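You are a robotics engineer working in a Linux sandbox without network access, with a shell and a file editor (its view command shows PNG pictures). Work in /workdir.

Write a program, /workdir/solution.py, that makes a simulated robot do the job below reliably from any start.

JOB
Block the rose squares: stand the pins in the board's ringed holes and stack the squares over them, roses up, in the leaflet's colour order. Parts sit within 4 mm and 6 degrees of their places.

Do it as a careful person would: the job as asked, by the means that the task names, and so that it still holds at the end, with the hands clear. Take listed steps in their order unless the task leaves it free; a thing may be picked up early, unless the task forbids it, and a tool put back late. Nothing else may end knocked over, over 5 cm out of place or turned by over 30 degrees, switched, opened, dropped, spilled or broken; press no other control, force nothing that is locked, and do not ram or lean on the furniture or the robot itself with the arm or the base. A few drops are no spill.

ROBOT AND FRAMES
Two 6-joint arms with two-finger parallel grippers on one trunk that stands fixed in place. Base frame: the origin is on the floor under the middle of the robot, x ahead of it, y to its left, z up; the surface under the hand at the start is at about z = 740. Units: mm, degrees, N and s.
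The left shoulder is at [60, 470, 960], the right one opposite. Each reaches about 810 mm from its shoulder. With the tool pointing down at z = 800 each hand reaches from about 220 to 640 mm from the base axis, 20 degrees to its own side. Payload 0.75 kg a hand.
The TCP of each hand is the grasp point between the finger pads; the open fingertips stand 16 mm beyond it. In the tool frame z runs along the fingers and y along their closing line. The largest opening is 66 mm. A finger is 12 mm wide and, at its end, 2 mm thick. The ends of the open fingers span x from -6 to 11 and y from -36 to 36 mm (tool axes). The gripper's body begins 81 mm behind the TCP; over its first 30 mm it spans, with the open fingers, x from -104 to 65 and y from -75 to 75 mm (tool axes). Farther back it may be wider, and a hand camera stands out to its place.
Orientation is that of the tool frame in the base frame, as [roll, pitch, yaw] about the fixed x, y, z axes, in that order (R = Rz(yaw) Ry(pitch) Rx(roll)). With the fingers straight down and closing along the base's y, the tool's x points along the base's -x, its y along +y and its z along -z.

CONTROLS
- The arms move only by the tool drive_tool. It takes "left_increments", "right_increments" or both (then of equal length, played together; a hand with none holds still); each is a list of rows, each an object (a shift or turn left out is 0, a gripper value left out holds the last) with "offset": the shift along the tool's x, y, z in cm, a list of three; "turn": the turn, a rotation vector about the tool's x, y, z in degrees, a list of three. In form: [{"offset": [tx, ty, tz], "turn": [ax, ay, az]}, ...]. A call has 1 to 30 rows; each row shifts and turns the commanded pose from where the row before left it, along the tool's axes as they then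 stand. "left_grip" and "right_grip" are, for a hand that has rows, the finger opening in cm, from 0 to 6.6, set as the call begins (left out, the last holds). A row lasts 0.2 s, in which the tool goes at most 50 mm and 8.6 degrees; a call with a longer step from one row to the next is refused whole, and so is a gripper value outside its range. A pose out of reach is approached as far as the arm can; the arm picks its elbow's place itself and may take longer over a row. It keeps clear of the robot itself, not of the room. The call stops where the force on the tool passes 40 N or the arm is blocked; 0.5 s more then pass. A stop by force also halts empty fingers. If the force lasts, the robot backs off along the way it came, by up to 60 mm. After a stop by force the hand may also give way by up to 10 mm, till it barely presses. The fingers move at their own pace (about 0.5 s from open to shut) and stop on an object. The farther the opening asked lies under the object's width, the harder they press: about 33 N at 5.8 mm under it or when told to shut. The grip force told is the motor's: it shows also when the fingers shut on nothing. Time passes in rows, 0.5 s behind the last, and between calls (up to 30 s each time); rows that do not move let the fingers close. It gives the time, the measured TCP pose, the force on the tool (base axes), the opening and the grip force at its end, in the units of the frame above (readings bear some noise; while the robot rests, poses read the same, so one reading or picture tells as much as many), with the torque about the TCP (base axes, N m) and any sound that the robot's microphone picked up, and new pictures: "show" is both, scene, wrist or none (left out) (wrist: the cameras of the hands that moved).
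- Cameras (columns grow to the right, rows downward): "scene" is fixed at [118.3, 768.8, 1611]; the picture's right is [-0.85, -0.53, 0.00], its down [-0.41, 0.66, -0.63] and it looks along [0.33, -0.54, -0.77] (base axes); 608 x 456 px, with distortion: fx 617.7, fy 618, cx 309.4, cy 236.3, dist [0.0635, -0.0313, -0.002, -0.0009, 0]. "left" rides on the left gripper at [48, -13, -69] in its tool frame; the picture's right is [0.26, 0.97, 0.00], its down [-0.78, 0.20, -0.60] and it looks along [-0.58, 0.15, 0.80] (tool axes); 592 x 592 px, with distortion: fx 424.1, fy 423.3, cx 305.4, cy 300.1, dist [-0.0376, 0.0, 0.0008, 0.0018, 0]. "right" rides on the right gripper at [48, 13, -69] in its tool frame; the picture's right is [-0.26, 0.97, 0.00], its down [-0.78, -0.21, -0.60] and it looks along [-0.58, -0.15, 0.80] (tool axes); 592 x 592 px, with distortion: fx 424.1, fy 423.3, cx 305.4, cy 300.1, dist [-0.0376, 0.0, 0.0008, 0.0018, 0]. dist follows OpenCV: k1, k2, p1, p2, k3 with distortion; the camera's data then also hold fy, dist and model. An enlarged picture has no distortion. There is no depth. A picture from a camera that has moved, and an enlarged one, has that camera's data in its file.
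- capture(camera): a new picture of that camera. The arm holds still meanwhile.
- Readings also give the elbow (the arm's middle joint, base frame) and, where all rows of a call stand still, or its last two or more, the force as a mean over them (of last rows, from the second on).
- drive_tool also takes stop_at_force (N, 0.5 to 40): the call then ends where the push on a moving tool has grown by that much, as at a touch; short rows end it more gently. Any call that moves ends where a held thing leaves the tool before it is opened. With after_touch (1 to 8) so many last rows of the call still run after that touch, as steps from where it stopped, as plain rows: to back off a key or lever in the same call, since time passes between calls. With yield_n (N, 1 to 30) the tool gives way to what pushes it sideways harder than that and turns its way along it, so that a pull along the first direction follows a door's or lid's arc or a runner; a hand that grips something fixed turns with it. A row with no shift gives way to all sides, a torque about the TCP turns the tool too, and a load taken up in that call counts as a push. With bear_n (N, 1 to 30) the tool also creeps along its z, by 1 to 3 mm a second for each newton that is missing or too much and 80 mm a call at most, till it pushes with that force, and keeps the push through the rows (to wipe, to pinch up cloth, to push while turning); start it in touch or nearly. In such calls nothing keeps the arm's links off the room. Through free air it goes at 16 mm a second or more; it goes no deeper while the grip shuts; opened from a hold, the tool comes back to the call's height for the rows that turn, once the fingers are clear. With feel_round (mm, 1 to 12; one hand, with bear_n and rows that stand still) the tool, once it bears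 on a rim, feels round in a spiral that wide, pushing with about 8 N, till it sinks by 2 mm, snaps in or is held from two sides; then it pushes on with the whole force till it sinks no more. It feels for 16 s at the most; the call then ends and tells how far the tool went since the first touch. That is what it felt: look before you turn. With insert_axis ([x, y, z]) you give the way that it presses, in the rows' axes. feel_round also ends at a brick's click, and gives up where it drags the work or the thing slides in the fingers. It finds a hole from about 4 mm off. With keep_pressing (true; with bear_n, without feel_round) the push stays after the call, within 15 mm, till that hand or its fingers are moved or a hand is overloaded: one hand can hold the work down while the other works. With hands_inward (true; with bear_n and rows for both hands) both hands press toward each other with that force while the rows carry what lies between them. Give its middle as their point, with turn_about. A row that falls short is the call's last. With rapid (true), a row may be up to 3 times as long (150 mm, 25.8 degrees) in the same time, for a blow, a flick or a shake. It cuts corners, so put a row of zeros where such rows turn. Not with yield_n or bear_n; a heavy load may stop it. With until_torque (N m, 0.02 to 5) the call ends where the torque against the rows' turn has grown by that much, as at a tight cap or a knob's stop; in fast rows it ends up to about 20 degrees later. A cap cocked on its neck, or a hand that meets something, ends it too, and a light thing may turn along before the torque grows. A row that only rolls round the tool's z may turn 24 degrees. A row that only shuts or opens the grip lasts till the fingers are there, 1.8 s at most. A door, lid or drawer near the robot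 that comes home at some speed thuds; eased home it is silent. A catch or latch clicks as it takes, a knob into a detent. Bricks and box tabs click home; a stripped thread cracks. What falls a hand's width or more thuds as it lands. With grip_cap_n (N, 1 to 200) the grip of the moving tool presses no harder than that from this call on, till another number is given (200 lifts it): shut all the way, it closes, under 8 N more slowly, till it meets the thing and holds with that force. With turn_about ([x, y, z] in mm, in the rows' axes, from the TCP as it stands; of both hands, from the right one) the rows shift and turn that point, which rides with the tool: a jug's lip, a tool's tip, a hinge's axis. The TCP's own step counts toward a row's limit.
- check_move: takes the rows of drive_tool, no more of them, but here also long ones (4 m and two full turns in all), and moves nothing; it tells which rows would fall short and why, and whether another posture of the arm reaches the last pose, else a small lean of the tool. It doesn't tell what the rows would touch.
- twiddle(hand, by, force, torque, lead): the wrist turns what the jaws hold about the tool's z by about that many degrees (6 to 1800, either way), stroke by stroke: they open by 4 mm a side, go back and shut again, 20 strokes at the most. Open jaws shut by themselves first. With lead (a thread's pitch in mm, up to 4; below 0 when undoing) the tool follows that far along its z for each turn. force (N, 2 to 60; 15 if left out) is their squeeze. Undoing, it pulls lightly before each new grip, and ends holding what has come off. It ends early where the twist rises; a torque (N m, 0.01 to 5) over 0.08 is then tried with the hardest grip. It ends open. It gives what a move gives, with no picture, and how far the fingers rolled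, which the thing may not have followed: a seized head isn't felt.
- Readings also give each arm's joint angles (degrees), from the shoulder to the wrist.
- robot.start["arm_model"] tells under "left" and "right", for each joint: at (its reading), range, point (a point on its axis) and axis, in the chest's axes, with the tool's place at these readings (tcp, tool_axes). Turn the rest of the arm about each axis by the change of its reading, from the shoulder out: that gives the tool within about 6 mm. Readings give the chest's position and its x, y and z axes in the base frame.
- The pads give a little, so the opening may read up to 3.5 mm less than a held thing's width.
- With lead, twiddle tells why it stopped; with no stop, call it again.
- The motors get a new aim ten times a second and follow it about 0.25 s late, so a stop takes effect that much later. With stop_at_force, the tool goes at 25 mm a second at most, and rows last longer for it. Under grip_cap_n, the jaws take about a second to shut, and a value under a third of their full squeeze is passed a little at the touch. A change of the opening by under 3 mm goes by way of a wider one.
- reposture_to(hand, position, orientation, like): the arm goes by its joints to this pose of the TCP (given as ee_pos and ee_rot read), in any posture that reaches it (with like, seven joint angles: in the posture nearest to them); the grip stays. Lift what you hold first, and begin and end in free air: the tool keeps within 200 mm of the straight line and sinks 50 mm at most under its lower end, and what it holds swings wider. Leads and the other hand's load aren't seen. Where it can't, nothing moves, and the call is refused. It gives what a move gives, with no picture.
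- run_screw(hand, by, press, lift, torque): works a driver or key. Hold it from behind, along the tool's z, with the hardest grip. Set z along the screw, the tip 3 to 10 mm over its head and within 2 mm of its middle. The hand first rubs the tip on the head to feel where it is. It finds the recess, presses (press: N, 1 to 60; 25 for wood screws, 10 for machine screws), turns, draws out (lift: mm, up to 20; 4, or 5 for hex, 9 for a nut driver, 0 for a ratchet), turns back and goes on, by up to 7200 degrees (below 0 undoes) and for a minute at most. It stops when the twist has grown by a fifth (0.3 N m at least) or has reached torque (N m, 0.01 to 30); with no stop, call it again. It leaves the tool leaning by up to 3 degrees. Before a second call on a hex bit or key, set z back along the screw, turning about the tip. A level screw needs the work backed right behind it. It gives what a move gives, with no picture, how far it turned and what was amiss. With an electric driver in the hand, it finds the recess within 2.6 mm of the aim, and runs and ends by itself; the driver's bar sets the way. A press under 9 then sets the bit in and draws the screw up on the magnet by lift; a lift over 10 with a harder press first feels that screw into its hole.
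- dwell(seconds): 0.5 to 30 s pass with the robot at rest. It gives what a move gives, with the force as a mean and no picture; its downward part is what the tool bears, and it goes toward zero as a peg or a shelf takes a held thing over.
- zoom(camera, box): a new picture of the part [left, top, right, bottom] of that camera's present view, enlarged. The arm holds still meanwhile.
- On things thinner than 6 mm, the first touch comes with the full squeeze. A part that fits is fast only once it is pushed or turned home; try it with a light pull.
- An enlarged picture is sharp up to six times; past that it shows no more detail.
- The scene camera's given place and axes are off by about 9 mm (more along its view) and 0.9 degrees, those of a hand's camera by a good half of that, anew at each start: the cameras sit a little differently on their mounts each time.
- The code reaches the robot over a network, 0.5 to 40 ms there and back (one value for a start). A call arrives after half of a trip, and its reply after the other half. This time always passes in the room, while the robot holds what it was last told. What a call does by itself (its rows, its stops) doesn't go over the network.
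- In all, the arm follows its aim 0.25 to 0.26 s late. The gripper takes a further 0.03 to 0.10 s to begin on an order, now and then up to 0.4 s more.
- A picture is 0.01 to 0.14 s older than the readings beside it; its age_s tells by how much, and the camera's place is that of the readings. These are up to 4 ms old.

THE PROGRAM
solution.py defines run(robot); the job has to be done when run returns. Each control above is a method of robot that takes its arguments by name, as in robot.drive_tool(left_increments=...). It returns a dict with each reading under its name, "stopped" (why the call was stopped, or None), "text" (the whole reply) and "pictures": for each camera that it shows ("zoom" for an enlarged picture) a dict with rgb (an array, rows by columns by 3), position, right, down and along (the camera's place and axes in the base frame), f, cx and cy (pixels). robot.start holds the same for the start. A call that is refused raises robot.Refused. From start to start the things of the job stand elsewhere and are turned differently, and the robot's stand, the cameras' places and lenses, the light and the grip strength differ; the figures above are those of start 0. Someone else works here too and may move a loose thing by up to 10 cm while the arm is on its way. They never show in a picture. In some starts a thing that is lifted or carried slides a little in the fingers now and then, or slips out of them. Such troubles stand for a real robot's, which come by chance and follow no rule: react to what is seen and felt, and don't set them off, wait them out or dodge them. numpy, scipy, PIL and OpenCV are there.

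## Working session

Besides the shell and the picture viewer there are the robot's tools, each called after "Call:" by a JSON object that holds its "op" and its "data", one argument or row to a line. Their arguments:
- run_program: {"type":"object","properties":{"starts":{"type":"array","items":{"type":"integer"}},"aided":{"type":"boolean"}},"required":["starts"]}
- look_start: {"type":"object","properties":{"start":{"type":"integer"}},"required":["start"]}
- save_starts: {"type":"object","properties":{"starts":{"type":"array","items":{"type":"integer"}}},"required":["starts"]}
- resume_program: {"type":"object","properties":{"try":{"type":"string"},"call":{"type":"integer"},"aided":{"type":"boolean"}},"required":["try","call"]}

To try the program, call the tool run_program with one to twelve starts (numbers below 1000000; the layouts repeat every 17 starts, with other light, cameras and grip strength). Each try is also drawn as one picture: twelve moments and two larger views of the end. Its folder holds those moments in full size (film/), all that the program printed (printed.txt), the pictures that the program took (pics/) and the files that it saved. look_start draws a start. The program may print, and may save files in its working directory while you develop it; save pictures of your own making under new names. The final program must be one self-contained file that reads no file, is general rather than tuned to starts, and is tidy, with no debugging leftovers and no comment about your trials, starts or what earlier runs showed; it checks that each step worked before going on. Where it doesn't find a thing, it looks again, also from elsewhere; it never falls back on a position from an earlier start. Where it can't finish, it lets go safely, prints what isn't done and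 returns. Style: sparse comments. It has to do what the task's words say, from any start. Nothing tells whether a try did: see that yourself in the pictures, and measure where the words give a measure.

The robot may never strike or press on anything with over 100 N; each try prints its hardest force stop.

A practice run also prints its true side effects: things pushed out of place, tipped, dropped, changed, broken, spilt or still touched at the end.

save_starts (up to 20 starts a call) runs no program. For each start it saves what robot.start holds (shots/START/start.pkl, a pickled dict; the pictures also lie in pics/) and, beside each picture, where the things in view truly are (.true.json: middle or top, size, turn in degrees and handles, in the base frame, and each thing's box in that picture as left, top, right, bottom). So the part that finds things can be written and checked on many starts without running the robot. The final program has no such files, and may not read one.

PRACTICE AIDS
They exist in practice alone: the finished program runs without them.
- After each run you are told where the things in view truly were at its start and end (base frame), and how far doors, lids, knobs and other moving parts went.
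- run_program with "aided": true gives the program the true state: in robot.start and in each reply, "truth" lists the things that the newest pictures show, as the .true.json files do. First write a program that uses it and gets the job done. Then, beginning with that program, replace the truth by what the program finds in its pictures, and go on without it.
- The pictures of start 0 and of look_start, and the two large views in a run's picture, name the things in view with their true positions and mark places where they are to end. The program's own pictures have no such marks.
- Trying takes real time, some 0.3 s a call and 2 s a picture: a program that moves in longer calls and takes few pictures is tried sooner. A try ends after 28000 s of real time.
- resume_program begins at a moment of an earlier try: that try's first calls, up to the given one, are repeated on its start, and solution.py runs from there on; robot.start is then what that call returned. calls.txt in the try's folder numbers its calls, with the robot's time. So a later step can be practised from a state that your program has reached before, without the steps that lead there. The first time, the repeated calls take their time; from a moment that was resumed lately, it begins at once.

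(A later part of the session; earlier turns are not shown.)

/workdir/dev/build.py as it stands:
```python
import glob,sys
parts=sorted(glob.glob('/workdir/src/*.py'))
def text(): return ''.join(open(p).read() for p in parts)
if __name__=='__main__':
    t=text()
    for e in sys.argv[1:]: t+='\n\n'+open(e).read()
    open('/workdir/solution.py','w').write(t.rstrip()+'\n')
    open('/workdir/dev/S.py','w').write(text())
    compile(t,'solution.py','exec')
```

```bash
cd /workdir; sed -n 1480,1926p solution.py
```

```text
        if self.tip is not None and not arm.loaded:
            self.dropped.append(arm.tool[:3, 3])
            self.tip, self.mishaps = None, 0
        self.bench.find_board()


# ---------------------------------------------------------------- the squares

ROSE_PAD = np.array([2.5, 0, 11.5])
ROSE_GRIP = 10.5
TAKE_OPENING, LEAVE_OPENING = 56.0, 46.0
IN_HAND = (4, 3, 2, 4, 4, 6)
PIVOTS = (0, -6, 6, -12, 12, -19, 19, -27, 27)
QUARTERS = np.arange(0, 360, 90)
DIP = 6.0
PINCH_SLOPE = 38.0


def awkward(square, tilt):
    """The more the hand tilts, the less of a held square's outline its camera sees."""
    return abs(tilt - 23) / 10 + max(0, tilt + square.half[0] - 80) / 1.5


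class Stacker:
    """Threads the squares with the left hand; either hand brings them near. held is their pose in the tool's frame."""

    def __init__(self, bench):
        self.bench = bench
        self.shell = hand_shell("left", LEAVE_OPENING)
        self.open_shells = {side: hand_shell(side, TAKE_OPENING) for side in ("left", "right")}
        self.load = self.held = self.taken = self.refuge = self.fallen = None
        self.in_sight = False

    def rest(self, square):
        """How high over the board a square is to lie."""
        return ROSE_TOP * [other for other in self.bench.squares if other.size == square.size].index(square)

    def seat(self, square):
        return self.bench.board.pose @ pose(p=RINGS[square.size].mean(0) + self.rest(square) * UP)

    def seated(self, square, eye):
        """A picture tells depth poorly, so the square's miss is read where the line of sight meets its seat."""
        error = inverse(self.seat(square)) @ square.pose
        at, ray = error[:3, 3], error[:3, 3] - carry(inverse(self.seat(square)), eye)
        return (not square.upset and norm(at - at[2] * ray / ray[2]) < 4 and abs(at[2] + 1) < 7
                and lean_of(error[:3, 2]) < 6 and abs(wrap(yaw_of(error), 90)) < 6)

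    def placings(self, square):
        """Ways for the left hand to thread a square: cost, tilt and heading."""
        arm, rose, ways = self.bench.left, carry(self.seat(square), ROSE_GRIP * UP), []
        for tilt, swerve in itertools.product(range(10, 46, 5), range(-48, 49, 8)):
            heading = arm.radial(rose) + swerve
            T = hand_at(rose, heading, tilt, ROSE_PAD)
            strain = max(arm.strain(T), arm.strain(shifted(T, 80 * UP)))
            if strain < np.inf:
                fall = max(0, -headroom(carry(T, self.shell), self.bench.pin_tops(), 4))
                if self.rest(square) + fall < STANDING - 14:
                    ways.append((strain + fall / 4 + awkward(square, tilt), tilt, heading))
        if not ways:
            raise Trouble("the pins are out of reach")
        return sorted(ways)

    def taking(self, arm, T, tilt, headings):
        """The easiest of some headings for the hand at the rose of a square lying at T: cost and pose."""
        bench, rose, best = self.bench, carry(T, ROSE_GRIP * UP), (np.inf, None)
        slant = turn_of(T @ inverse(levelled(T)))
        for heading in headings:
            if abs(wrap(heading - arm.radial(rose))) > 65:
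                continue
            hand = pivoted(hand_at(rose, heading, tilt, ROSE_PAD), rose, slant)
            cost = max(arm.strain(hand), arm.strain(shifted(hand, 100 * UP)))
            if cost < best[0]:
                gap = bench.gap(carry(hand, self.open_shells[arm.side]))
                best = cheapest([best, (cost + max(0, 10 - gap) if gap > 2 else np.inf, hand)])
        return best if best[0] < np.inf else (np.inf, None)

    def plan(self, T, ways):
        """The best way to take a square from T straight to its pins: cost, the hand's pose there, and the way."""
        best = (np.inf, None, None)
        for way in ways:
            if way[0] < best[0]:
                heading = way[2] - yaw_of(self.bench.board.pose) + yaw_of(T)
                cost, hand = self.taking(self.bench.left, T, way[1], heading + QUARTERS)
                best = cheapest([best, (cost + way[0], hand, way)])
        return best

    def passing(self, arm, square, goal):
        """The best way to move a square over the table: cost, and the hand's poses at both ends."""
        best, T = (np.inf, None, None), square.pose
        for tilt, swerve in itertools.product((25, 20, 30, 15, 35, 10, 40, 5, 45, 0), (0, -15, 15, -30, 30, -45, 45)):
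            heading = arm.radial(goal[:3, 3]) + swerve
            cost, there = self.taking(arm, goal, tilt, [heading])
            cost += awkward(square, tilt)
            if cost < best[0]:
                more, here = self.taking(arm, T, tilt, heading - yaw_of(goal) + yaw_of(T) + QUARTERS)
                best = cheapest([best, (cost + more, here, there)])
        return best

    def arms_near(self, square):
        arms = self.bench.left, self.bench.right
        return [arm for arm in arms if norm(square.pose[:2, 3] - arm.shoulder[:2]) < 760]

    def relay_plan(self, square, free, reserved=None, shunned=()):
        """Which arm is to move a square, where to, and what lies in the way there; None if there is no way."""
        best, ways = (np.inf, None), self.placings(square)
        for arm in self.arms_near(square):
            places = [place for place in self.bench.places(arm, square, free, reserved)
                      if all(norm((place[1] - T)[:2, 3]) > 22 for T in shunned)]
            for cost, goal, blockers in places[:60:2]:
                cost += min(self.plan(goal, ways)[0] - ways[0][0], 20 if free else 60)
                if cost < best[0]:
                    more = self.passing(arm, square, goal)[0]
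                    best = cheapest([best, (cost + more, (arm, goal, blockers))])
                    if more == np.inf and not square.lies_well():
                        break
        return best[1]

    def next_relay(self, square):
        """What to move, by which arm and where to, so that the left hand can take a square well."""
        shunned = []
        while way := self.relay_plan(square, False, shunned=shunned):
            arm, goal, blockers = way
            if not blockers:
                return square, arm, goal
            if way := self.relay_plan(blockers[0], True, make_place(square.half, goal)):
                return blockers[0], *way[:2]
            shunned.append(goal)
        raise Trouble(f"there is no way to move the {square.name}")

    def is_free(self, arm, square, goal):
        others = [self.bench.holder] + self.bench.neighbours(square)
        for view in self.bench.views_of(goal[:3, 3], [(330, 0)], arm):
            for thing in others:
                self.bench.notice(view, thing)
        return min(thing.gaps(square.half, goal[None, :2, 3], yaw_of(goal))[0] for thing in others) > 5

    def relay(self, square, arm, goal):
        if not self.is_free(arm, square, goal):
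            return
        self.bench.find(square, arm)
        _, here, there = self.passing(arm, square, goal)
        if square.upset:
            self.fallen = square
        elif here is not None:
            goal = there @ inverse(here) @ square.pose
            goal = flat_pose(*goal[:2, 3], TABLE, yaw_of(goal))
            self.take(arm, square, here, goal)
            self.convey(goal @ inverse(self.held))
            self.check_hold()
            self.lay_down(goal)

    def convey(self, end):
        """Carry the held square till the hand is above a pose; it keeps low as far as the way is clear."""
        arm, square = self.load
        points = np.vstack([self.open_shells[arm.side], carry(self.held, square.points)])
        way = [blend(arm.tool, shifted(end, (arm.tool - end)[2, 3] * UP), share) for share in np.linspace(0, 1, 25)]
        clear = list(itertools.takewhile(
            lambda T: arm.strain(T) < np.inf and self.bench.gap(carry(T, points)) > 14, way))
        if len(clear) > 3:
            arm.move(clear[-1], step=35)
            self.check_grip()
        if len(clear) < len(way) or end[2, 3] > arm.tool[2, 3]:
            arm.rise(max(PIN_TOP + 18 - (arm.tool @ self.held)[2, 3], 1))
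            self.check_grip()
            arm.move(shifted(end, max((arm.tool - end)[2, 3], 0) * UP), step=35)

    def lay_down(self, goal):
        (arm, square), middle = self.load, self.held[:3, 3]
        if arm.strain(goal @ inverse(self.held)) == np.inf:
            self.held = self.taken
        arm.settle(shifted(goal, 10 * UP) @ inverse(self.held), 2.0, middle)
        self.check_grip()
        arm.move(shifted(goal, -2 * UP) @ inverse(self.held), 4, middle, free=False)
        square.pose, self.load = goal, None
        arm.grip(TAKE_OPENING)
        arm.rise(30, step=10)

    def take(self, arm, square, hand, goal=None):
        self.bench.make_way(arm)
        arm.travel(arm.posture(shifted(hand, 100 * UP)))
        arm.settle(shifted(hand, 35 * UP), 2.0, grip=TAKE_OPENING)
        flat = square.lies_well()
        guesses = [shifted(square.pose, z * UP) for z in (0, -4, 4)]
        found = square.fit(arm.look(), guesses, ON_TABLE if flat else (10, 10, 4, 3, 3, 10), (8, 4, 2), 0.5)
        if found is None:
            raise Trouble(f"the {square.name} is not where it was")
        hand, square.pose = found @ inverse(square.pose) @ hand, found
        arm.settle(shifted(hand, 6 * UP), 1.5, ROSE_PAD, step=12)
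        arm.move(hand, 3, ROSE_PAD, free=False)
        arm.grip(0)
        if arm.width < 25:
            arm.unreached.append(hand)
            raise Trouble(f"the fingers missed the {square.name}")
        self.load, self.held, self.in_sight = (arm, square), inverse(arm.tool) @ square.pose, False
        self.taken, self.refuge = self.held, levelled(found) if flat else goal
        self.check_hold()
        arm.move(shifted(arm.tool, 12 * UP), step=6)
        if flat:
            arm.rise(22)
        else:
            arm.move(shifted(arm.tool, max(PIN_TOP + 12 - TABLE - square.height(), 20) * UP), step=6, free=False)
        self.check_grip()

    def check_grip(self):
        arm, square = self.load
        if arm.width < 25:
            raise Trouble(f"the {square.name} slipped out of the fingers")

    def check_hold(self):
        """Measure how the square sits in the fingers, if enough of its outline shows."""
        self.check_grip()
        arm, square = self.load
        view = arm.look()
        guesses = [shifted(arm.tool @ pivoted(self.held, ROSE_PAD, [0, angle, 0]), z * UP)
                   for z in (0, -5, 5) for angle in PIVOTS]
        found = square.fit(view, guesses, IN_HAND, least=0.45 if self.in_sight else 0.65)
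        if found is not None:
            self.held, self.in_sight = inverse(arm.tool) @ found, True
        lost = found is None and self.in_sight and square.match(view, guesses[0]) < 0.75
        if lost or lean_of((inverse(self.taken) @ self.held)[:3, 2]) > 22:
            raise Trouble(f"the {square.name} has turned in the fingers")

    def pinches(self, arm, square, T, rolls=(1, -1)):
        """Ways to pinch an edge of a square lying at T.

        Each has its cost, its roll, and the hand's poses: before the edge, with one finger under it,
        and where the shutting fingers raise that edge till the cloth lies along them.
        """
        shell, half, normal, options = hand_shell(arm.side, OPEN), square.half[0], T[:3, 2], []
        for out, roll in itertools.product(circle(4) @ T[:3, :3].T, rolls):
            middle = carry(T, 1.5 * UP)
            lift = turn(max(PINCH_SLOPE - 90 + lean_of(out), 0) * np.cross(out, normal))
            R = lift @ np.c_[np.cross(out, roll * normal), roll * normal, -out]
            under = pose(R, middle + (half - 14) * out - 10.5 * normal - R @ [2.5, -roll * OPEN / 2, 16])
            raised = pose(R, middle + half * (2 * lift @ out - out) - R @ [2.5, 0, -2])
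            hands = [shifted(under, 24 * out), under, raised]
            way = hands + [shifted(hands[0], 110 * UP), shifted(hands[2], 160 * UP)]
            cost = min(max(arm.strain(hand, flex) for hand in way) for flex in (1, -1))
            if cost < np.inf and out[2] > -0.2:
                points = np.vstack([carry(hand, shell) for hand in hands[:2]])
                gap = min(self.bench.gap(points, self.bench.neighbours(square)), points[:, 2].min() - TABLE + 9)
                if gap > -1:
                    options.append((cost + max(0, 8 - gap) * 3 - 10 * out[2], roll, hands))
        return options

    def turn_over(self, square):
        """Take a square by an edge and lay it on a free place, rose up."""
        bench, options = self.bench, [(np.inf, None)]
        for arm in self.arms_near(square):
            picks = self.pinches(arm, square, square.pose)
            for more, goal, _ in self.bench.places(arm, square, True)[:90:6] if picks else []:
                lays = self.pinches(arm, square, shifted(goal, 12 * UP))
                for (cost, roll, hands), (last, other, ends) in itertools.product(picks, lays):
                    if (roll != other) == square.upset:
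                        swerve = norm(hands[2][:3, 2] - ends[2][:3, 2])
                        options.append((cost + more / 2 + last + 3 * swerve, (arm, roll, goal, ends[2])))
        if cheapest(options)[1] is None:
            raise Trouble(f"there is no way to pick up the {square.name}")
        arm, roll, goal, end = cheapest(options)[1]
        if not self.is_free(arm, square, goal):
            return
        bench.find(square, arm)
        options = self.pinches(arm, square, square.pose, [roll])
        if not options:
            return
        before, under, raised = cheapest(options)[2]
        arm.travel(arm.posture(shifted(before, 110 * UP)))
        arm.settle(shifted(before, 10 * UP), 1.5, grip=OPEN)
        arm.settle(before, 1.0, step=4)
        arm.move(under, 4, free=False)
        arm.move(raised, 4, free=False)
        arm.grip(0)
        if not arm.loaded:
            arm.unreached.append(under)
            raise Trouble(f"the fingers missed the {square.name}")
        arm.move(shifted(raised, 160 * UP), 10, free=False)
        arm.swing(arm.posture(shifted(end, 160 * UP)))
        arm.move(shifted(end, -10 * UP), 15)
        square.pose = goal
        arm.grip(OPEN)
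        arm.move(shifted(arm.tool, end[:3, 2] * [-45, -45, 0]), 8)

    def rescue(self, square):
        way = None if square.upset or lean_of(square.pose[:3, 2]) > 40 else self.relay_plan(square, True)
        if way:
            self.relay(square, *way[:2])
        else:
            self.turn_over(square)

    def study(self, square, tilt, heading):
        """With the empty hand, in the posture that will thread the square: find the board and its pins' tops."""
        arm, bench, holes, views = self.bench.left, self.bench, RINGS[square.size], []
        middle = carry(bench.board.pose, holes.mean(0) + (STANDING + 55) * UP)
        for each in (heading - 40 * np.sign(wrap(heading - arm.radial(middle)) + 0.01), heading):
            q = arm.posture(hand_at(middle - 50 * turn([0, 0, each])[:, 0], each, tilt, ROSE_PAD))
            view = None if q is None else bench.view_from(arm, q)
            if view and bench.follow_board(view):
                view.pose = inverse(bench.board.pose) @ view.pose
                views.append(view)
        bare = 1 - self.rest(square) / STANDING
        tops = [find_pin(views, hole + STANDING * UP, hole, (4, 4), bare) if views else None for hole in holes]
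        if sum(top is None for top in tops) > 1:
            raise Trouble("the pins are not where they were")
        return np.array([hole + STANDING * UP if top is None else top for top, hole in zip(tops, holes)])

    def course(self, square, quarter, tops):
        """Tilted, the square meets two pins and then the other two, however they lean: its pose for each pair."""
        arm, board, middle = self.bench.left, self.bench.board.pose, RINGS[square.size].mean(0)
        eyelets, options = RINGS[square.size] - middle, []
        for slope in np.array([[1, 0, 0], [-1, 0, 0], [0, 1, 0], [0, -1, 0]]):
            tilt, stages, cost = pose(turn(np.degrees(DIP / eyelets.max()) * np.cross(UP, slope))), [], 0

            def placed(x):
                return flat_pose(*middle + [*x[:2], STANDING], x[2]) @ tilt

            def misses(x, pair):
                return ((carry(placed(x), eyelets) - tops) * np.where(pair, 1, 0.25)[:, None])[:, :2].ravel()

            for pair in (eyelets @ slope > 0, eyelets @ slope < 0):
                fit = least_squares(misses, np.zeros(3), args=(pair,))
                stages.append(placed(fit.x) @ flat_pose(0, 0, 0, quarter))
                cost = max(cost, abs(fit.fun).max())
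            hand = board @ shifted(stages[1], -(DIP + 7) * UP) @ inverse(self.held)
            cost += arm.strain(hand) / 6 - clearance(carry(hand, self.shell), self.bench.pin_tops(), []) / 8
            options.append((cost + abs(board[:3, :3] @ slope @ hand[:3, 1]), stages))
        return cheapest(options)[1]

    def engage(self, T, count):
        """Lower the square from T, in the board's frame, till so many eyelets have passed their pins' tops."""
        (arm, square), board = self.load, self.bench.board.pose
        for aside in 2 * TRIES:
            arm.settle(board @ shifted(T, aside + 4.5 * UP) @ inverse(self.held), 1.0, self.held[:3, 3], step=12)
            arm.move(board @ shifted(T, aside - 7 * UP) @ inverse(self.held), 3, self.held[:3, 3], free=False)
            self.check_hold()
            heights = carry(inverse(board) @ arm.tool @ self.held, square.eyelets)[:, 2]
            if (heights < DECK + STANDING - 3).sum() >= count:
                return
            if arm.posture(board @ T @ inverse(self.held)) is None:
                break
        raise Trouble(f"the {square.name} did not go over its pins")

    def thread(self, square, heading, tops):
        arm, bench = self.bench.left, self.bench
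        yaw = heading + yaw_of(arm.tool @ self.held) - heading_of(arm.tool)
        quarter = 90 * round((yaw - yaw_of(bench.board.pose)) / 90)

        def over(height):
            return bench.board.pose @ flat_pose(*RINGS[square.size].mean(0) + height * UP, quarter) @ inverse(self.held)

        self.convey(over(STANDING + 24))
        self.check_hold()
        one, other = self.course(square, quarter, tops)
        self.engage(shifted(one, DIP * UP), 2)
        self.engage(shifted(other, -DIP * UP), 4)
        rest = self.rest(square)
        fall = max(3, -headroom(carry(over(rest), self.shell), bench.pin_tops(), 4))
        arm.move(over(STANDING - 14), 3, self.held[:3, 3], free=False)
        # Once on its pins the square is let go in any case; the next look tells whether it sits right.
        with contextlib.suppress(Trouble):
            self.check_hold()
            arm.settle(over(min(rest + fall, STANDING - 14)), 0.8, self.held[:3, 3], step=5, free=False)
        square.pose, self.load = self.seat(square), None
        arm.grip(LEAVE_OPENING)
        arm.move(over(STANDING + 25), 10, self.held[:3, 3])

    def stack(self, square):
        arm, bench = self.bench.left, self.bench
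        for _ in range(9):
            loose = self.fallen or square
            view = bench.find(loose)
            if loose is square and norm((square.pose - self.seat(square))[:2, 3]) < 20:
                if not bench.follow_board(view):
                    bench.find_board()
                if self.seated(square, view.eye):
                    bench.stacked.append(square)
                    self.fallen = None
                    return
            if not loose.lies_well():
                self.rescue(loose)
                continue
            self.fallen, ways = None, self.placings(square)
            cost, hand, way = self.plan(square.pose, ways)
            if cost > ways[0][0] + 8:
                self.relay(*self.next_relay(square))
            elif loose is square:
                tops = self.study(square, *way[1:])
                self.take(arm, square, hand)
                self.thread(square, way[2], tops)
        raise Trouble(f"the {square.name} did not get to its place")

    def let_go(self):
        """Lay a held square back, or on if it lay badly; note where one that has slipped out may be."""
        if self.load is None:
            return
        (arm, square), self.held = self.load, self.taken
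        self.fallen = square
        if arm.width < 25:
            square.pose, self.load = flat_pose(*arm.tool[:2, 3], TABLE, 0), None
            return
        arm.move(shifted(arm.tool, max(PIN_TOP + 45 - arm.tool[2, 3], 0) * UP), step=6, free=False)
        arm.move(shifted(self.refuge, (PIN_TOP + 35 - TABLE) * UP) @ inverse(self.held), step=35)
        arm.swing(arm.q)
        self.lay_down(self.refuge)

    def recover(self):
        self.let_go()
        for arm in (self.bench.left, self.bench.right):
            if arm.width < LEAVE_OPENING - 5:
                arm.grip(LEAVE_OPENING)
            arm.withdraw()
        self.bench.find_board()
# ---------------------------------------------------------------- the job

# A fit that breaks down on a poor picture is met like any other trouble.
SETBACKS = (Trouble, ValueError, cv2.error)


def persist(step, recover, tries=7):
    for attempt in range(tries):
        try:
            if attempt:
                recover()
            return step()
        except SETBACKS as reason:
            if attempt == tries - 1:
                raise
            print(f"Trying again, as {reason}.")


def run(robot):
    bench = Bench(robot)
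    setter, stacker = PinSetter(bench), Stacker(bench)
    try:
        persist(bench.prepare, bench.clear_hands, 4)
        for holes in RINGS.values():
            for hole in setter.order(holes):
                persist(lambda: setter.stand(hole), setter.recover)
        for square in bench.squares:
            persist(lambda: stacker.stack(square), stacker.recover)
        print("Done: the pins stand in the ringed holes and the squares are stacked over them.")
    except (*SETBACKS, robot.Refused) as reason:
        pins = len(RINGED) - len(bench.standing)
        squares = ", ".join(square.name for square in bench.squares if square not in bench.stacked)
        print(f"Not done, as {reason}. Pins still to stand: {pins}. Still to stack: {squares}.")
    for step in (setter.let_go, stacker.let_go, bench.clear_hands):
        with contextlib.suppress(*SETBACKS, robot.Refused):
            step()
```

```bash
cd /workdir; printf '\n\n' | cat - src/j_run.py > /tmp/j && mv /tmp/j src/j_run.py; python3 dev/build.py; diff dev/fallback6.py solution.py; python3 - <<'E'
import ast
a,b=(ast.dump(ast.parse(open(f).read())) for f in('dev/fallback6.py','solution.py'));print('same code:',a==b)
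E
grep -n -B3 '^# -----' solution.py | grep -v '^--$' | awk -F'[-:]' '{print}' | cut -c1-90 | tail -12; cp solution.py dev/fallback7.py
```

```text
1890a1891,1892
> 
> 
same code: True
1157-        return found is not None
1158-
1159-
1160:# ---------------------------------------------------------------- the pins
1483-        self.bench.find_board()
1484-
1485-
1486:# ---------------------------------------------------------------- the squares
1890-        self.bench.find_board()
1891-
1892-
1893:# ---------------------------------------------------------------- the job
```

Call:
{"op": "run_program", "data": {
  "starts": [2010,2011,2014,2015,2016,2017,2018,2019,2022,2024,2026,2030]
}}

```text
start 2010: the program ran to its end; ended at 982 s after 803 calls; force stops 0; side effects: none; picture: runs/050_start2010/film.png
truly, at the start (base frame, mm): blocking board middle [582.0, 178.0, 752.0], turned -84.0 degrees; blocking pin middle [356.0, 182.0, 789.0], turned -83.0 degrees; blocking pin middle [392.0, 187.0, 789.0], turned -83.0 degrees; blocking pin middle [362.0, 142.0, 789.0], turned -83.0 degrees; blocking pin middle [397.0, 147.0, 789.0], turned -83.0 degrees; large rose square middle [494.0, 411.0, 747.0], turned -86.0 degrees; large rose square middle [605.0, -42.0, 747.0], turned -80.0 degrees; large rose square middle [634.0, 394.0, 747.0], turned -107.0 degrees; large rose square middle [405.0, -37.0, 747.0], turned -98.0 degrees; blocking pin middle [367.0, 103.0, 789.0], turned -83.0 degrees; blocking pin middle [402.0, 107.0, 789.0], turned -83.0 degrees; blocking pin middle [372.0, 63.0, 789.0], turned -83.0 degrees; blocking pin middle [407.0, 68.0, 789.0], turned -83.0 degrees; small rose square middle [457.0, -197.0, 747.0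], turned -129.0 degrees; small rose square middle [366.0, 452.0, 747.0], turned 177.0 degrees; small rose square middle [678.0, -234.0, 747.0], turned 73.0 degrees
truly, at the end (base frame, mm): blocking board middle [582.0, 178.0, 752.0], turned -84.0 degrees; blocking pin middle [617.0, 212.0, 790.0], turned -67.0 degrees; blocking pin middle [609.0, 292.0, 790.0], turned -64.0 degrees; blocking pin middle [537.0, 204.0, 790.0], turned -68.0 degrees; blocking pin middle [529.0, 282.0, 790.0], turned -64.0 degrees; large rose square middle [574.0, 247.0, 772.0], turned -84.0 degrees; large rose square middle [574.0, 247.0, 787.0], turned -84.0 degrees; large rose square middle [574.0, 247.0, 802.0], turned -84.0 degrees; large rose square middle [573.0, 247.0, 817.0], turned -84.0 degrees; blocking pin middle [611.0, 90.0, 789.0], turned -74.0 degrees; blocking pin middle [605.0, 150.0, 789.0], turned -70.0 degrees; blocking pin middle [551.0, 84.0, 790.0], turned -69.0 degrees; blocking pin middle [545.0, 144.0, 789.0], turned -75.0 degrees; small rose square middle [578.0, 117.0, 772.0], turned -84.0 degrees; small rose square middle [577.0, 117.0, 787.0], turned -174.0 degrees; small rose square middle [578.0, 117.0, 802.0], turned 96.0 degrees
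Done: the pins stand in the ringed holes and the squares are stacked over them.

start 2011: the program ran to its end; ended at 996 s after 814 calls; force stops 0; side effects: none; picture: runs/050_start2011/film.png
truly, at the start (base frame, mm): blocking board middle [587.0, 150.0, 752.0], turned -96.0 degrees; blocking pin middle [385.0, 215.0, 789.0], turned -75.0 degrees; blocking pin middle [419.0, 224.0, 789.0], turned -75.0 degrees; blocking pin middle [395.0, 176.0, 789.0], turned -75.0 degrees; blocking pin middle [429.0, 185.0, 789.0], turned -75.0 degrees; large rose square middle [362.0, 370.0, 747.0], turned -176.0 degrees; large rose square middle [594.0, -82.0, 747.0], turned -94.0 degrees; large rose square middle [615.0, 364.0, 747.0], turned -81.0 degrees; large rose square middle [403.0, 9.0, 747.0], turned 89.0 degrees; blocking pin middle [405.0, 137.0, 789.0], turned -75.0 degrees; blocking pin middle [439.0, 146.0, 789.0], turned -75.0 degrees; blocking pin middle [415.0, 99.0, 789.0], turned -75.0 degrees; blocking pin middle [450.0, 108.0, 789.0], turned -75.0 degrees; small rose square middle [383.0, -112.0, 747.0], turned -4.0 degrees; small rose square middle [494.0, 486.0, 747.0], turned -167.0 degrees; small rose square middle [474.0, -238.0, 747.0], turned -130.0 degrees
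truly, at the end (base frame, mm): blocking board middle [587.0, 150.0, 752.0], turned -96.0 degrees; blocking pin middle [629.0, 176.0, 789.0], turned -69.0 degrees; blocking pin middle [638.0, 255.0, 789.0], turned -61.0 degrees; blocking pin middle [550.0, 184.0, 789.0], turned -66.0 degrees; blocking pin middle [559.0, 264.0, 789.0], turned -64.0 degrees; large rose square middle [594.0, 220.0, 772.0], turned 174.0 degrees; large rose square middle [594.0, 219.0, 787.0], turned -6.0 degrees; large rose square middle [595.0, 219.0, 802.0], turned -96.0 degrees; large rose square middle [594.0, 220.0, 817.0], turned 84.0 degrees; blocking pin middle [596.0, 59.0, 790.0], turned -70.0 degrees; blocking pin middle [602.0, 119.0, 790.0], turned -80.0 degrees; blocking pin middle [536.0, 65.0, 790.0], turned -70.0 degrees; blocking pin middle [542.0, 125.0, 790.0], turned -80.0 degrees; small rose square middle [568.0, 93.0, 772.0], turned -6.0 degrees; small rose square middle [571.0, 91.0, 787.0], turned 174.0 degrees; small rose square middle [568.0, 92.0, 802.0], turned -96.0 degrees
Done: the pins stand in the ringed holes and the squares are stacked over them.

start 2014: the program ran to its end; ended at 959 s after 796 calls; force stops 0; side effects: none; picture: runs/050_start2014/film.png
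truly, at the start (base frame, mm): blocking board middle [556.0, 157.0, 752.0], turned -89.0 degrees; blocking pin middle [384.0, 267.0, 789.0], turned -108.0 degrees; blocking pin middle [418.0, 255.0, 789.0], turned -108.0 degrees; blocking pin middle [372.0, 229.0, 789.0], turned -108.0 degrees; blocking pin middle [406.0, 217.0, 789.0], turned -108.0 degrees; large rose square middle [369.0, 378.0, 747.0], turned -67.0 degrees; large rose square middle [563.0, -113.0, 747.0], turned -71.0 degrees; large rose square middle [522.0, 443.0, 747.0], turned -168.0 degrees; large rose square middle [379.0, -99.0, 747.0], turned -128.0 degrees; blocking pin middle [359.0, 191.0, 789.0], turned -108.0 degrees; blocking pin middle [393.0, 179.0, 789.0], turned -108.0 degrees; blocking pin middle [347.0, 153.0, 789.0], turned -108.0 degrees; blocking pin middle [381.0, 141.0, 789.0], turned -108.0 degrees; small rose square middle [363.0, -240.0, 747.0], turned 86.0 degrees; small rose square middle [354.0, 512.0, 747.0], turned 159.0 degrees; small rose square middle [468.0, -236.0, 747.0], turned -85.0 degrees
truly, at the end (base frame, mm): blocking board middle [556.0, 157.0, 752.0], turned -89.0 degrees; blocking pin middle [594.0, 189.0, 790.0], turned -103.0 degrees; blocking pin middle [513.0, 265.0, 789.0], turned -103.0 degrees; blocking pin middle [592.0, 268.0, 790.0], turned -96.0 degrees; blocking pin middle [576.0, 127.0, 789.0], turned -108.0 degrees; large rose square middle [553.0, 226.0, 772.0], turned -88.0 degrees; large rose square middle [554.0, 227.0, 787.0], turned 1.0 degrees; large rose square middle [554.0, 226.0, 802.0], turned -179.0 degrees; large rose square middle [553.0, 227.0, 817.0], turned -89.0 degrees; blocking pin middle [515.0, 186.0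, 789.0], turned -103.0 degrees; blocking pin middle [518.0, 66.0, 789.0], turned -115.0 degrees; blocking pin middle [577.0, 67.0, 790.0], turned -108.0 degrees; blocking pin middle [517.0, 125.0, 789.0], turned -107.0 degrees; small rose square middle [546.0, 96.0, 772.0], turned 91.0 degrees; small rose square middle [546.0, 97.0, 787.0], turned 91.0 degrees; small rose square middle [547.0, 97.0, 802.0], turned 1.0 degrees
Done: the pins stand in the ringed holes and the squares are stacked over them.

start 2015: the program ran to its end; ended at 1065 s after 889 calls; force stops 0; side effects: none; picture: runs/050_start2015/film.png
truly, at the start (base frame, mm): blocking board middle [486.0, 145.0, 752.0], turned -90.0 degrees; blocking pin middle [324.0, 160.0, 789.0], turned -96.0 degrees; blocking pin middle [360.0, 157.0, 789.0], turned -96.0 degrees; blocking pin middle [320.0, 121.0, 789.0], turned -96.0 degrees; blocking pin middle [356.0, 117.0, 789.0], turned -96.0 degrees; large rose square middle [321.0, 291.0, 747.0], turned 112.0 degrees; large rose square middle [543.0, -66.0, 747.0], turned -97.0 degrees; large rose square middle [549.0, 356.0, 747.0], turned 98.0 degrees; large rose square middle [341.0, -85.0, 747.0], turned -171.0 degrees; blocking pin middle [316.0, 81.0, 789.0], turned -96.0 degrees; blocking pin middle [351.0, 77.0, 789.0], turned -96.0 degrees; blocking pin middle [311.0, 41.0, 789.0], turned -96.0 degrees; blocking pin middle [347.0, 37.0, 789.0], turned -96.0 degrees; small rose square middle [333.0, -226.0, 747.0], turned -82.0 degrees; small rose square middle [425.0, 463.0, 747.0], turned 81.0 degrees; small rose square middle [528.0, -230.0, 747.0], turned 167.0 degrees
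truly, at the end (base frame, mm): blocking board middle [486.0, 145.0, 752.0], turned -90.0 degrees; blocking pin middle [526.0, 175.0, 789.0], turned -78.0 degrees; blocking pin middle [524.0, 256.0, 789.0], turned -74.0 degrees; blocking pin middle [446.0, 175.0, 790.0], turned -81.0 degrees; blocking pin middle [445.0, 255.0, 789.0], turned -76.0 degrees; large rose square middle [485.0, 216.0, 772.0], turned 90.0 degrees; large rose square middle [484.0, 215.0, 787.0], turned -89.0 degrees; large rose square middle [485.0, 214.0, 802.0], turned 90.0 degrees; large rose square middle [486.0, 215.0, 817.0], turned -89.0 degrees; blocking pin middle [507.0, 55.0, 790.0], turned -84.0 degrees; blocking pin middle [506.0, 115.0, 789.0], turned -82.0 degrees; blocking pin middle [446.0, 55.0, 790.0], turned -87.0 degrees; blocking pin middle [446.0, 115.0, 790.0], turned -84.0 degrees; small rose square middle [477.0, 85.0, 772.0], turned -90.0 degrees; small rose square middle [476.0, 85.0, 787.0], turned 1.0 degrees; small rose square middle [474.0, 85.0, 802.0], turned -179.0 degrees
Trying again, as the green square is not where it was.
Done: the pins stand in the ringed holes and the squares are stacked over them.

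start 2016: the program ran to its end; ended at 992 s after 820 calls; force stops 0; side effects: none; picture: runs/050_start2016/film.png
truly, at the start (base frame, mm): blocking board middle [536.0, 219.0, 752.0], turned -81.0 degrees; blocking pin middle [292.0, 250.0, 789.0], turned -91.0 degrees; blocking pin middle [328.0, 249.0, 789.0], turned -91.0 degrees; blocking pin middle [291.0, 210.0, 789.0], turned -91.0 degrees; large rose square middle [354.0, 367.0, 747.0], turned -64.0 degrees; large rose square middle [574.0, -30.0, 747.0], turned -72.0 degrees; large rose square middle [684.0, 478.0, 747.0], turned -179.0 degrees; large rose square middle [385.0, -15.0, 747.0], turned 27.0 degrees; blocking pin middle [290.0, 170.0, 789.0], turned -91.0 degrees; blocking pin middle [326.0, 169.0, 789.0], turned -91.0 degrees; blocking pin middle [289.0, 130.0, 789.0], turned -91.0 degrees; blocking pin middle [325.0, 129.0, 789.0], turned -91.0 degrees; small rose square middle [372.0, -185.0, 747.0], turned -53.0 degrees; small rose square middle [425.0, 492.0, 747.0], turned -88.0 degrees; small rose square middle [626.0, -179.0, 747.0], turned -23.0 degrees; pin block middle [309.0, 190.0, 752.0], turned -91.0 degrees
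truly, at the end (base frame, mm): blocking board middle [536.0, 219.0, 752.0], turned -81.0 degrees; blocking pin middle [571.0, 254.0, 789.0], turned -70.0 degrees; blocking pin middle [559.0, 334.0, 789.0], turned -65.0 degrees; blocking pin middle [491.0, 243.0, 789.0], turned -72.0 degrees; blocking pin middle [479.0, 322.0, 789.0], turned -65.0 degrees; large rose square middle [525.0, 288.0, 772.0], turned -81.0 degrees; large rose square middle [524.0, 288.0, 787.0], turned 8.0 degrees; large rose square middle [526.0, 289.0, 802.0], turned -172.0 degrees; large rose square middle [525.0, 289.0, 817.0], turned 9.0 degrees; blocking pin middle [510.0, 124.0, 789.0], turned -80.0 degrees; blocking pin middle [501.0, 183.0, 789.0], turned -75.0 degrees; small rose square middle [534.0, 159.0, 772.0], turned -82.0 degrees; small rose square middle [534.0, 158.0, 787.0], turned -172.0 degrees; small rose square middle [534.0, 159.0, 802.0], turned 8.0 degrees; mobile spiral middle [369.0, -480.0, 754.0], turned -90.0 degrees; mobile spiral middle [369.0, -414.0, 754.0], turned -90.0 degrees
Done: the pins stand in the ringed holes and the squares are stacked over them.

start 2017: the program ran to its end; ended at 972 s after 796 calls; force stops 0; side effects: none; picture: runs/050_start2017/film.png
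truly, at the start (base frame, mm): blocking board middle [511.0, 106.0, 752.0], turned -100.0 degrees; blocking pin middle [308.0, 206.0, 789.0], turned -91.0 degrees; blocking pin middle [344.0, 205.0, 789.0], turned -91.0 degrees; blocking pin middle [308.0, 166.0, 789.0], turned -91.0 degrees; blocking pin middle [344.0, 165.0, 789.0], turned -91.0 degrees; large rose square middle [318.0, 373.0, 747.0], turned 98.0 degrees; large rose square middle [502.0, -117.0, 747.0], turned -99.0 degrees; large rose square middle [570.0, 323.0, 747.0], turned 84.0 degrees; large rose square middle [344.0, -136.0, 747.0], turned -7.0 degrees; blocking pin middle [307.0, 126.0, 789.0], turned -91.0 degrees; blocking pin middle [343.0, 125.0, 789.0], turned -91.0 degrees; blocking pin middle [306.0, 86.0, 789.0], turned -91.0 degrees; blocking pin middle [342.0, 85.0, 789.0], turned -91.0 degrees; small rose square middle [347.0, -288.0, 747.0], turned -171.0 degrees; small rose square middle [446.0, 405.0, 747.0], turned -154.0 degrees; small rose square middle [499.0, -274.0, 747.0], turned 168.0 degrees
truly, at the end (base frame, mm): blocking board middle [511.0, 106.0, 752.0], turned -100.0 degrees; blocking pin middle [556.0, 129.0, 790.0], turned -80.0 degrees; blocking pin middle [569.0, 207.0, 789.0], turned -74.0 degrees; blocking pin middle [477.0, 142.0, 789.0], turned -81.0 degrees; blocking pin middle [491.0, 221.0, 789.0], turned -74.0 degrees; large rose square middle [523.0, 175.0, 772.0], turned 80.0 degrees; large rose square middle [522.0, 174.0, 787.0], turned -100.0 degrees; large rose square middle [523.0, 175.0, 802.0], turned 80.0 degrees; large rose square middle [523.0, 174.0, 817.0], turned -11.0 degrees; blocking pin middle [526.0, 73.0, 789.0],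 turned -83.0 degrees; blocking pin middle [456.0, 24.0, 789.0], turned -85.0 degrees; blocking pin middle [466.0, 83.0, 789.0], turned -88.0 degrees; small rose square middle [490.0, 48.0, 772.0], turned -100.0 degrees; small rose square middle [491.0, 48.0, 787.0], turned 170.0 degrees; small rose square middle [490.0, 48.0, 802.0], turned -100.0 degrees; mobile spiral middle [369.0, -448.0, 754.0], turned -90.0 degrees
Done: the pins stand in the ringed holes and the squares are stacked over them.

start 2018: the program ran to its end; ended at 1067 s after 887 calls; force stops 0; side effects: none; picture: runs/050_start2018/film.png
truly, at the start (base frame, mm): blocking board middle [523.0, 161.0, 752.0], turned -91.0 degrees; blocking pin middle [302.0, 142.0, 789.0], turned -66.0 degrees; blocking pin middle [335.0, 157.0, 789.0], turned -66.0 degrees; blocking pin middle [318.0, 106.0, 789.0], turned -66.0 degrees; blocking pin middle [351.0, 121.0, 789.0], turned -66.0 degrees; large rose square middle [337.0, 348.0, 747.0], turned -87.0 degrees; large rose square middle [525.0, -58.0, 747.0], turned -104.0 degrees; large rose square middle [542.0, 410.0, 747.0], turned -102.0 degrees; large rose square middle [340.0, -110.0, 747.0], turned -143.0 degrees; blocking pin middle [335.0, 69.0, 789.0], turned -66.0 degrees; blocking pin middle [368.0, 84.0, 789.0], turned -66.0 degrees; blocking pin middle [351.0, 33.0, 789.0], turned -66.0 degrees; blocking pin middle [384.0, 48.0, 789.0], turned -66.0 degrees; small rose square middle [327.0, -248.0, 747.0], turned 177.0 degrees; small rose square middle [367.0, 500.0, 747.0], turned 101.0 degrees; small rose square middle [602.0, -200.0, 747.0], turned -136.0 degrees
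truly, at the end (base frame, mm): blocking board middle [523.0, 161.0, 752.0], turned -91.0 degrees; blocking pin middle [563.0, 191.0, 790.0], turned -45.0 degrees; blocking pin middle [564.0, 271.0, 789.0], turned -40.0 degrees; blocking pin middle [484.0, 191.0, 789.0], turned -44.0 degrees; blocking pin middle [484.0, 271.0, 789.0], turned -41.0 degrees; large rose square middle [524.0, 232.0, 772.0], turned -90.0 degrees; large rose square middle [523.0, 231.0, 787.0], turned -91.0 degrees; large rose square middle [523.0, 231.0, 802.0], turned -90.0 degrees; large rose square middle [524.0, 232.0, 817.0], turned -90.0 degrees; blocking pin middle [483.0, 132.0, 789.0], turned -51.0 degrees; small rose square middle [513.0, 101.0, 772.0], turned -91.0 degrees; small rose square middle [513.0, 100.0, 787.0], turned 90.0 degrees; small rose square middle [512.0, 101.0, 802.0], turned -90.0 degrees; mobile spiral middle [369.0, -464.0, 754.0], turned -90.0 degrees; mobile spiral middle [369.0, -398.0, 754.0], turned -90.0 degrees; mobile spiral middle [369.0, -530.0, 754.0], turned -90.0 degrees
Done: the pins stand in the ringed holes and the squares are stacked over them.

start 2019: the program ran to its end; ended at 1026 s after 844 calls; force stops 0; side effects: none; picture: runs/050_start2019/film.png
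truly, at the start (base frame, mm): blocking board middle [538.0, 150.0, 752.0], turned -90.0 degrees; blocking pin middle [341.0, 172.0, 789.0], turned -81.0 degrees; blocking pin middle [377.0, 177.0, 789.0], turned -81.0 degrees; blocking pin middle [347.0, 132.0, 789.0], turned -81.0 degrees; blocking pin middle [383.0, 138.0, 789.0], turned -81.0 degrees; large rose square middle [347.0, 373.0, 747.0], turned 179.0 degrees; large rose square middle [513.0, -67.0, 747.0], turned -8.0 degrees; large rose square middle [573.0, 392.0, 747.0], turned 132.0 degrees; large rose square middle [347.0, -96.0, 747.0], turned 76.0 degrees; blocking pin middle [354.0, 93.0, 789.0], turned -81.0 degrees; blocking pin middle [389.0, 98.0, 789.0], turned -81.0 degrees; blocking pin middle [360.0, 53.0, 789.0], turned -81.0 degrees; blocking pin middle [396.0, 59.0, 789.0], turned -81.0 degrees; small rose square middle [319.0, -231.0, 747.0], turned -132.0 degrees; small rose square middle [403.0, 577.0, 747.0], turned 136.0 degrees; small rose square middle [666.0, -161.0, 747.0], turned -12.0 degrees
truly, at the end (base frame, mm): blocking board middle [538.0, 150.0, 752.0], turned -90.0 degrees; blocking pin middle [578.0, 180.0, 789.0], turned -66.0 degrees; blocking pin middle [578.0, 260.0, 789.0], turned -63.0 degrees; blocking pin middle [498.0, 180.0, 789.0], turned -64.0 degrees; blocking pin middle [497.0, 260.0, 790.0], turned -62.0 degrees; large rose square middle [537.0, 221.0, 772.0], turned -180.0 degrees; large rose square middle [537.0, 219.0, 787.0], turned 0.0 degrees; large rose square middle [538.0, 221.0, 802.0], turned 88.0 degrees; large rose square middle [538.0, 219.0, 817.0], turned 90.0 degrees; blocking pin middle [558.0, 60.0, 789.0], turned -67.0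 degrees; blocking pin middle [558.0, 120.0, 789.0], turned -69.0 degrees; blocking pin middle [498.0, 60.0, 789.0], turned -62.0 degrees; blocking pin middle [498.0, 120.0, 789.0], turned -65.0 degrees; small rose square middle [527.0, 90.0, 772.0], turned -90.0 degrees; small rose square middle [528.0, 90.0, 787.0], turned 90.0 degrees; small rose square middle [527.0, 90.0, 802.0], turned 0.0 degrees
Trying again, as the green square is not where it was.
Done: the pins stand in the ringed holes and the squares are stacked over them.

start 2022: the program ran to its end; ended at 1038 s after 856 calls; force stops 0; side effects: none; picture: runs/050_start2022/film.png
truly, at the start (base frame, mm): blocking board middle [534.0, 73.0, 752.0], turned -84.0 degrees; blocking pin middle [306.0, 124.0, 789.0], turned -64.0 degrees; blocking pin middle [338.0, 140.0, 789.0], turned -64.0 degrees; blocking pin middle [324.0, 89.0, 789.0], turned -64.0 degrees; blocking pin middle [356.0, 104.0, 789.0], turned -64.0 degrees; large rose square middle [340.0, 308.0, 747.0], turned -65.0 degrees; large rose square middle [612.0, -143.0, 747.0], turned -170.0 degrees; large rose square middle [480.0, 296.0, 747.0], turned -101.0 degrees; large rose square middle [370.0, -156.0, 747.0], turned 125.0 degrees; blocking pin middle [342.0, 53.0, 789.0], turned -64.0 degrees; blocking pin middle [374.0, 69.0, 789.0], turned -64.0 degrees; blocking pin middle [359.0, 17.0, 789.0], turned -64.0 degrees; blocking pin middle [391.0, 33.0, 789.0], turned -64.0 degrees; small rose square middle [330.0, -330.0, 747.0], turned 75.0 degrees; small rose square middle [478.0, 426.0, 747.0], turned 78.0 degrees; small rose square middle [532.0, -281.0, 747.0], turned -72.0 degrees
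truly, at the end (base frame, mm): blocking board middle [534.0, 73.0, 752.0], turned -84.0 degrees; blocking pin middle [570.0, 107.0, 789.0], turned -46.0 degrees; blocking pin middle [561.0, 187.0, 789.0], turned -45.0 degrees; blocking pin middle [491.0, 99.0, 789.0], turned -52.0 degrees; blocking pin middle [482.0, 178.0, 789.0], turned -49.0 degrees; large rose square middle [525.0, 143.0, 772.0], turned -83.0 degrees; large rose square middle [526.0, 143.0, 787.0], turned -83.0 degrees; large rose square middle [526.0, 143.0, 802.0], turned -84.0 degrees; large rose square middle [525.0, 143.0, 817.0], turned 96.0 degrees; blocking pin middle [557.0, 46.0, 789.0], turned -52.0 degrees; blocking pin middle [497.0, 39.0, 789.0], turned -57.0 degrees; small rose square middle [529.0, 13.0, 772.0], turned 6.0 degrees; small rose square middle [529.0, 13.0, 787.0], turned 97.0 degrees; small rose square middle [530.0, 13.0, 802.0], turned 6.0 degrees; mobile spiral middle [369.0, -498.0, 754.0], turned -90.0 degrees; mobile spiral middle [369.0, -432.0, 754.0], turned -90.0 degrees
Done: the pins stand in the ringed holes and the squares are stacked over them.

start 2024: the program ran to its end; ended at 909 s after 755 calls; force stops 0; side effects: none; picture: runs/050_start2024/film.png
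truly, at the start (base frame, mm): blocking board middle [571.0, 190.0, 752.0], turned -85.0 degrees; blocking pin middle [367.0, 350.0, 789.0], turned -100.0 degrees; blocking pin middle [402.0, 344.0, 789.0], turned -100.0 degrees; blocking pin middle [359.0, 311.0, 789.0], turned -100.0 degrees; blocking pin middle [395.0, 304.0, 789.0], turned -100.0 degrees; large rose square middle [394.0, 464.0, 747.0], turned 98.0 degrees; large rose square middle [529.0, -19.0, 747.0], turned -171.0 degrees; large rose square middle [629.0, 443.0, 747.0], turned -76.0 degrees; large rose square middle [392.0, -2.0, 747.0], turned 71.0 degrees; blocking pin middle [352.0, 271.0, 789.0], turned -100.0 degrees; blocking pin middle [387.0, 265.0, 789.0], turned -100.0 degrees; blocking pin middle [345.0, 232.0, 789.0], turned -100.0 degrees; blocking pin middle [380.0, 226.0, 789.0], turned -100.0 degrees; small rose square middle [438.0, -166.0, 747.0], turned 121.0 degrees; small rose square middle [552.0, 599.0, 747.0], turned 36.0 degrees; small rose square middle [665.0, -163.0, 747.0], turned 90.0 degrees
truly, at the end (base frame, mm): blocking board middle [571.0, 190.0, 752.0], turned -85.0 degrees; blocking pin middle [607.0, 225.0, 790.0], turned -103.0 degrees; blocking pin middle [521.0, 298.0, 790.0], turned -98.0 degrees; blocking pin middle [600.0, 304.0, 789.0], turned -100.0 degrees; blocking pin middle [593.0, 162.0, 789.0], turned -104.0 degrees; large rose square middle [565.0, 259.0, 772.0], turned 95.0 degrees; large rose square middle [564.0, 261.0, 787.0], turned -176.0 degrees; large rose square middle [565.0, 260.0, 802.0], turned -86.0 degrees; large rose square middle [564.0, 261.0, 817.0], turned 94.0 degrees; blocking pin middle [528.0, 217.0, 789.0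], turned -99.0 degrees; blocking pin middle [538.0, 98.0, 789.0], turned -111.0 degrees; blocking pin middle [598.0, 102.0, 789.0], turned -96.0 degrees; blocking pin middle [533.0, 157.0, 789.0], turned -97.0 degrees; small rose square middle [565.0, 129.0, 772.0], turned -176.0 degrees; small rose square middle [565.0, 129.0, 787.0], turned 5.0 degrees; small rose square middle [564.0, 129.0, 802.0], turned 95.0 degrees
Done: the pins stand in the ringed holes and the squares are stacked over them.

start 2026: the program ran to its end; ended at 1095 s after 894 calls; force stops 0; side effects: none; picture: runs/050_start2026/film.png
truly, at the start (base frame, mm): blocking board middle [535.0, 111.0, 752.0], turned -74.0 degrees; blocking pin middle [310.0, 141.0, 789.0], turned -78.0 degrees; blocking pin middle [346.0, 148.0, 789.0], turned -78.0 degrees; blocking pin middle [319.0, 102.0, 789.0], turned -78.0 degrees; blocking pin middle [354.0, 109.0, 789.0], turned -78.0 degrees; large rose square middle [357.0, 358.0, 747.0], turned -75.0 degrees; large rose square middle [610.0, -121.0, 747.0], turned -173.0 degrees; large rose square middle [559.0, 349.0, 747.0], turned 18.0 degrees; large rose square middle [388.0, -119.0, 747.0], turned 97.0 degrees; blocking pin middle [327.0, 63.0, 789.0], turned -78.0 degrees; blocking pin middle [362.0, 70.0, 789.0], turned -78.0 degrees; blocking pin middle [335.0, 24.0, 789.0], turned -78.0 degrees; blocking pin middle [370.0, 31.0, 789.0], turned -78.0 degrees; small rose square middle [360.0, -263.0, 747.0], turned -164.0 degrees; small rose square middle [446.0, 506.0, 747.0], turned 27.0 degrees; small rose square middle [519.0, -283.0, 747.0], turned 72.0 degrees
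truly, at the end (base frame, mm): blocking board middle [535.0, 111.0, 752.0], turned -74.0 degrees; blocking pin middle [565.0, 151.0, 790.0], turned -52.0 degrees; blocking pin middle [488.0, 129.0, 790.0], turned -65.0 degrees; blocking pin middle [542.0, 228.0, 790.0], turned -45.0 degrees; blocking pin middle [465.0, 206.0, 790.0], turned -59.0 degrees; large rose square middle [516.0, 178.0, 772.0], turned -74.0 degrees; large rose square middle [515.0, 179.0, 787.0], turned -164.0 degrees; large rose square middle [515.0, 179.0, 802.0], turned 16.0 degrees; large rose square middle [516.0, 177.0, 817.0], turned 106.0 degrees; blocking pin middle [579.0, 30.0, 789.0], turned -58.0 degrees; blocking pin middle [521.0, 13.0, 789.0], turned -63.0 degrees; blocking pin middle [563.0, 87.0, 789.0], turned -55.0 degrees; blocking pin middle [505.0, 71.0, 789.0], turned -61.0 degrees; small rose square middle [542.0, 51.0, 772.0], turned -164.0 degrees; small rose square middle [541.0, 50.0, 787.0], turned -74.0 degrees; small rose square middle [540.0, 50.0, 802.0], turned 106.0 degrees
Trying again, as the purple square is not where it was.
Done: the pins stand in the ringed holes and the squares are stacked over them.

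start 2030: the program ran to its end; ended at 969 s after 799 calls; force stops 0; side effects: none; picture: runs/050_start2030/film.png
truly, at the start (base frame, mm): blocking board middle [498.0, 196.0, 752.0], turned 81.0 degrees; blocking pin middle [322.0, 230.0, 789.0], turned -96.0 degrees; blocking pin middle [358.0, 227.0, 789.0], turned -96.0 degrees; blocking pin middle [318.0, 190.0, 789.0], turned -96.0 degrees; blocking pin middle [354.0, 187.0, 789.0], turned -96.0 degrees; large rose square middle [318.0, 447.0, 747.0], turned -70.0 degrees; large rose square middle [490.0, -31.0, 747.0], turned 13.0 degrees; large rose square middle [554.0, 424.0, 747.0], turned 88.0 degrees; large rose square middle [360.0, -92.0, 747.0], turned 88.0 degrees; blocking pin middle [314.0, 151.0, 789.0], turned -96.0 degrees; blocking pin middle [350.0, 147.0, 789.0], turned -96.0 degrees; blocking pin middle [310.0, 111.0, 789.0], turned -96.0 degrees; blocking pin middle [346.0, 107.0, 789.0], turned -96.0 degrees; small rose square middle [382.0, -232.0, 747.0], turned -173.0 degrees; small rose square middle [441.0, 510.0, 747.0], turned -95.0 degrees; small rose square middle [598.0, -206.0, 747.0], turned -71.0 degrees
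truly, at the end (base frame, mm): blocking board middle [498.0, 196.0, 752.0], turned 81.0 degrees; blocking pin middle [521.0, 81.0, 790.0], turned -89.0 degrees; blocking pin middle [442.0, 93.0, 789.0], turned -99.0 degrees; blocking pin middle [533.0, 161.0, 790.0], turned -82.0 degrees; blocking pin middle [542.0, 220.0, 790.0], turned -77.0 degrees; large rose square middle [487.0, 126.0, 772.0], turned -99.0 degrees; large rose square middle [488.0, 127.0, 787.0], turned -9.0 degrees; large rose square middle [488.0, 128.0, 802.0], turned 81.0 degrees; large rose square middle [487.0, 127.0, 817.0], turned 81.0 degrees; blocking pin middle [454.0, 172.0, 790.0], turned -83.0 degrees; blocking pin middle [551.0, 279.0, 790.0], turned -70.0 degrees; blocking pin middle [483.0, 228.0, 789.0], turned -73.0 degrees; blocking pin middle [492.0, 287.0, 789.0], turned -69.0 degrees; small rose square middle [517.0, 254.0, 772.0], turned -99.0 degrees; small rose square middle [517.0, 254.0, 787.0], turned -99.0 degrees; small rose square middle [517.0, 253.0, 802.0], turned 81.0 degrees
Done: the pins stand in the ringed holes and the squares are stacked over them.
```

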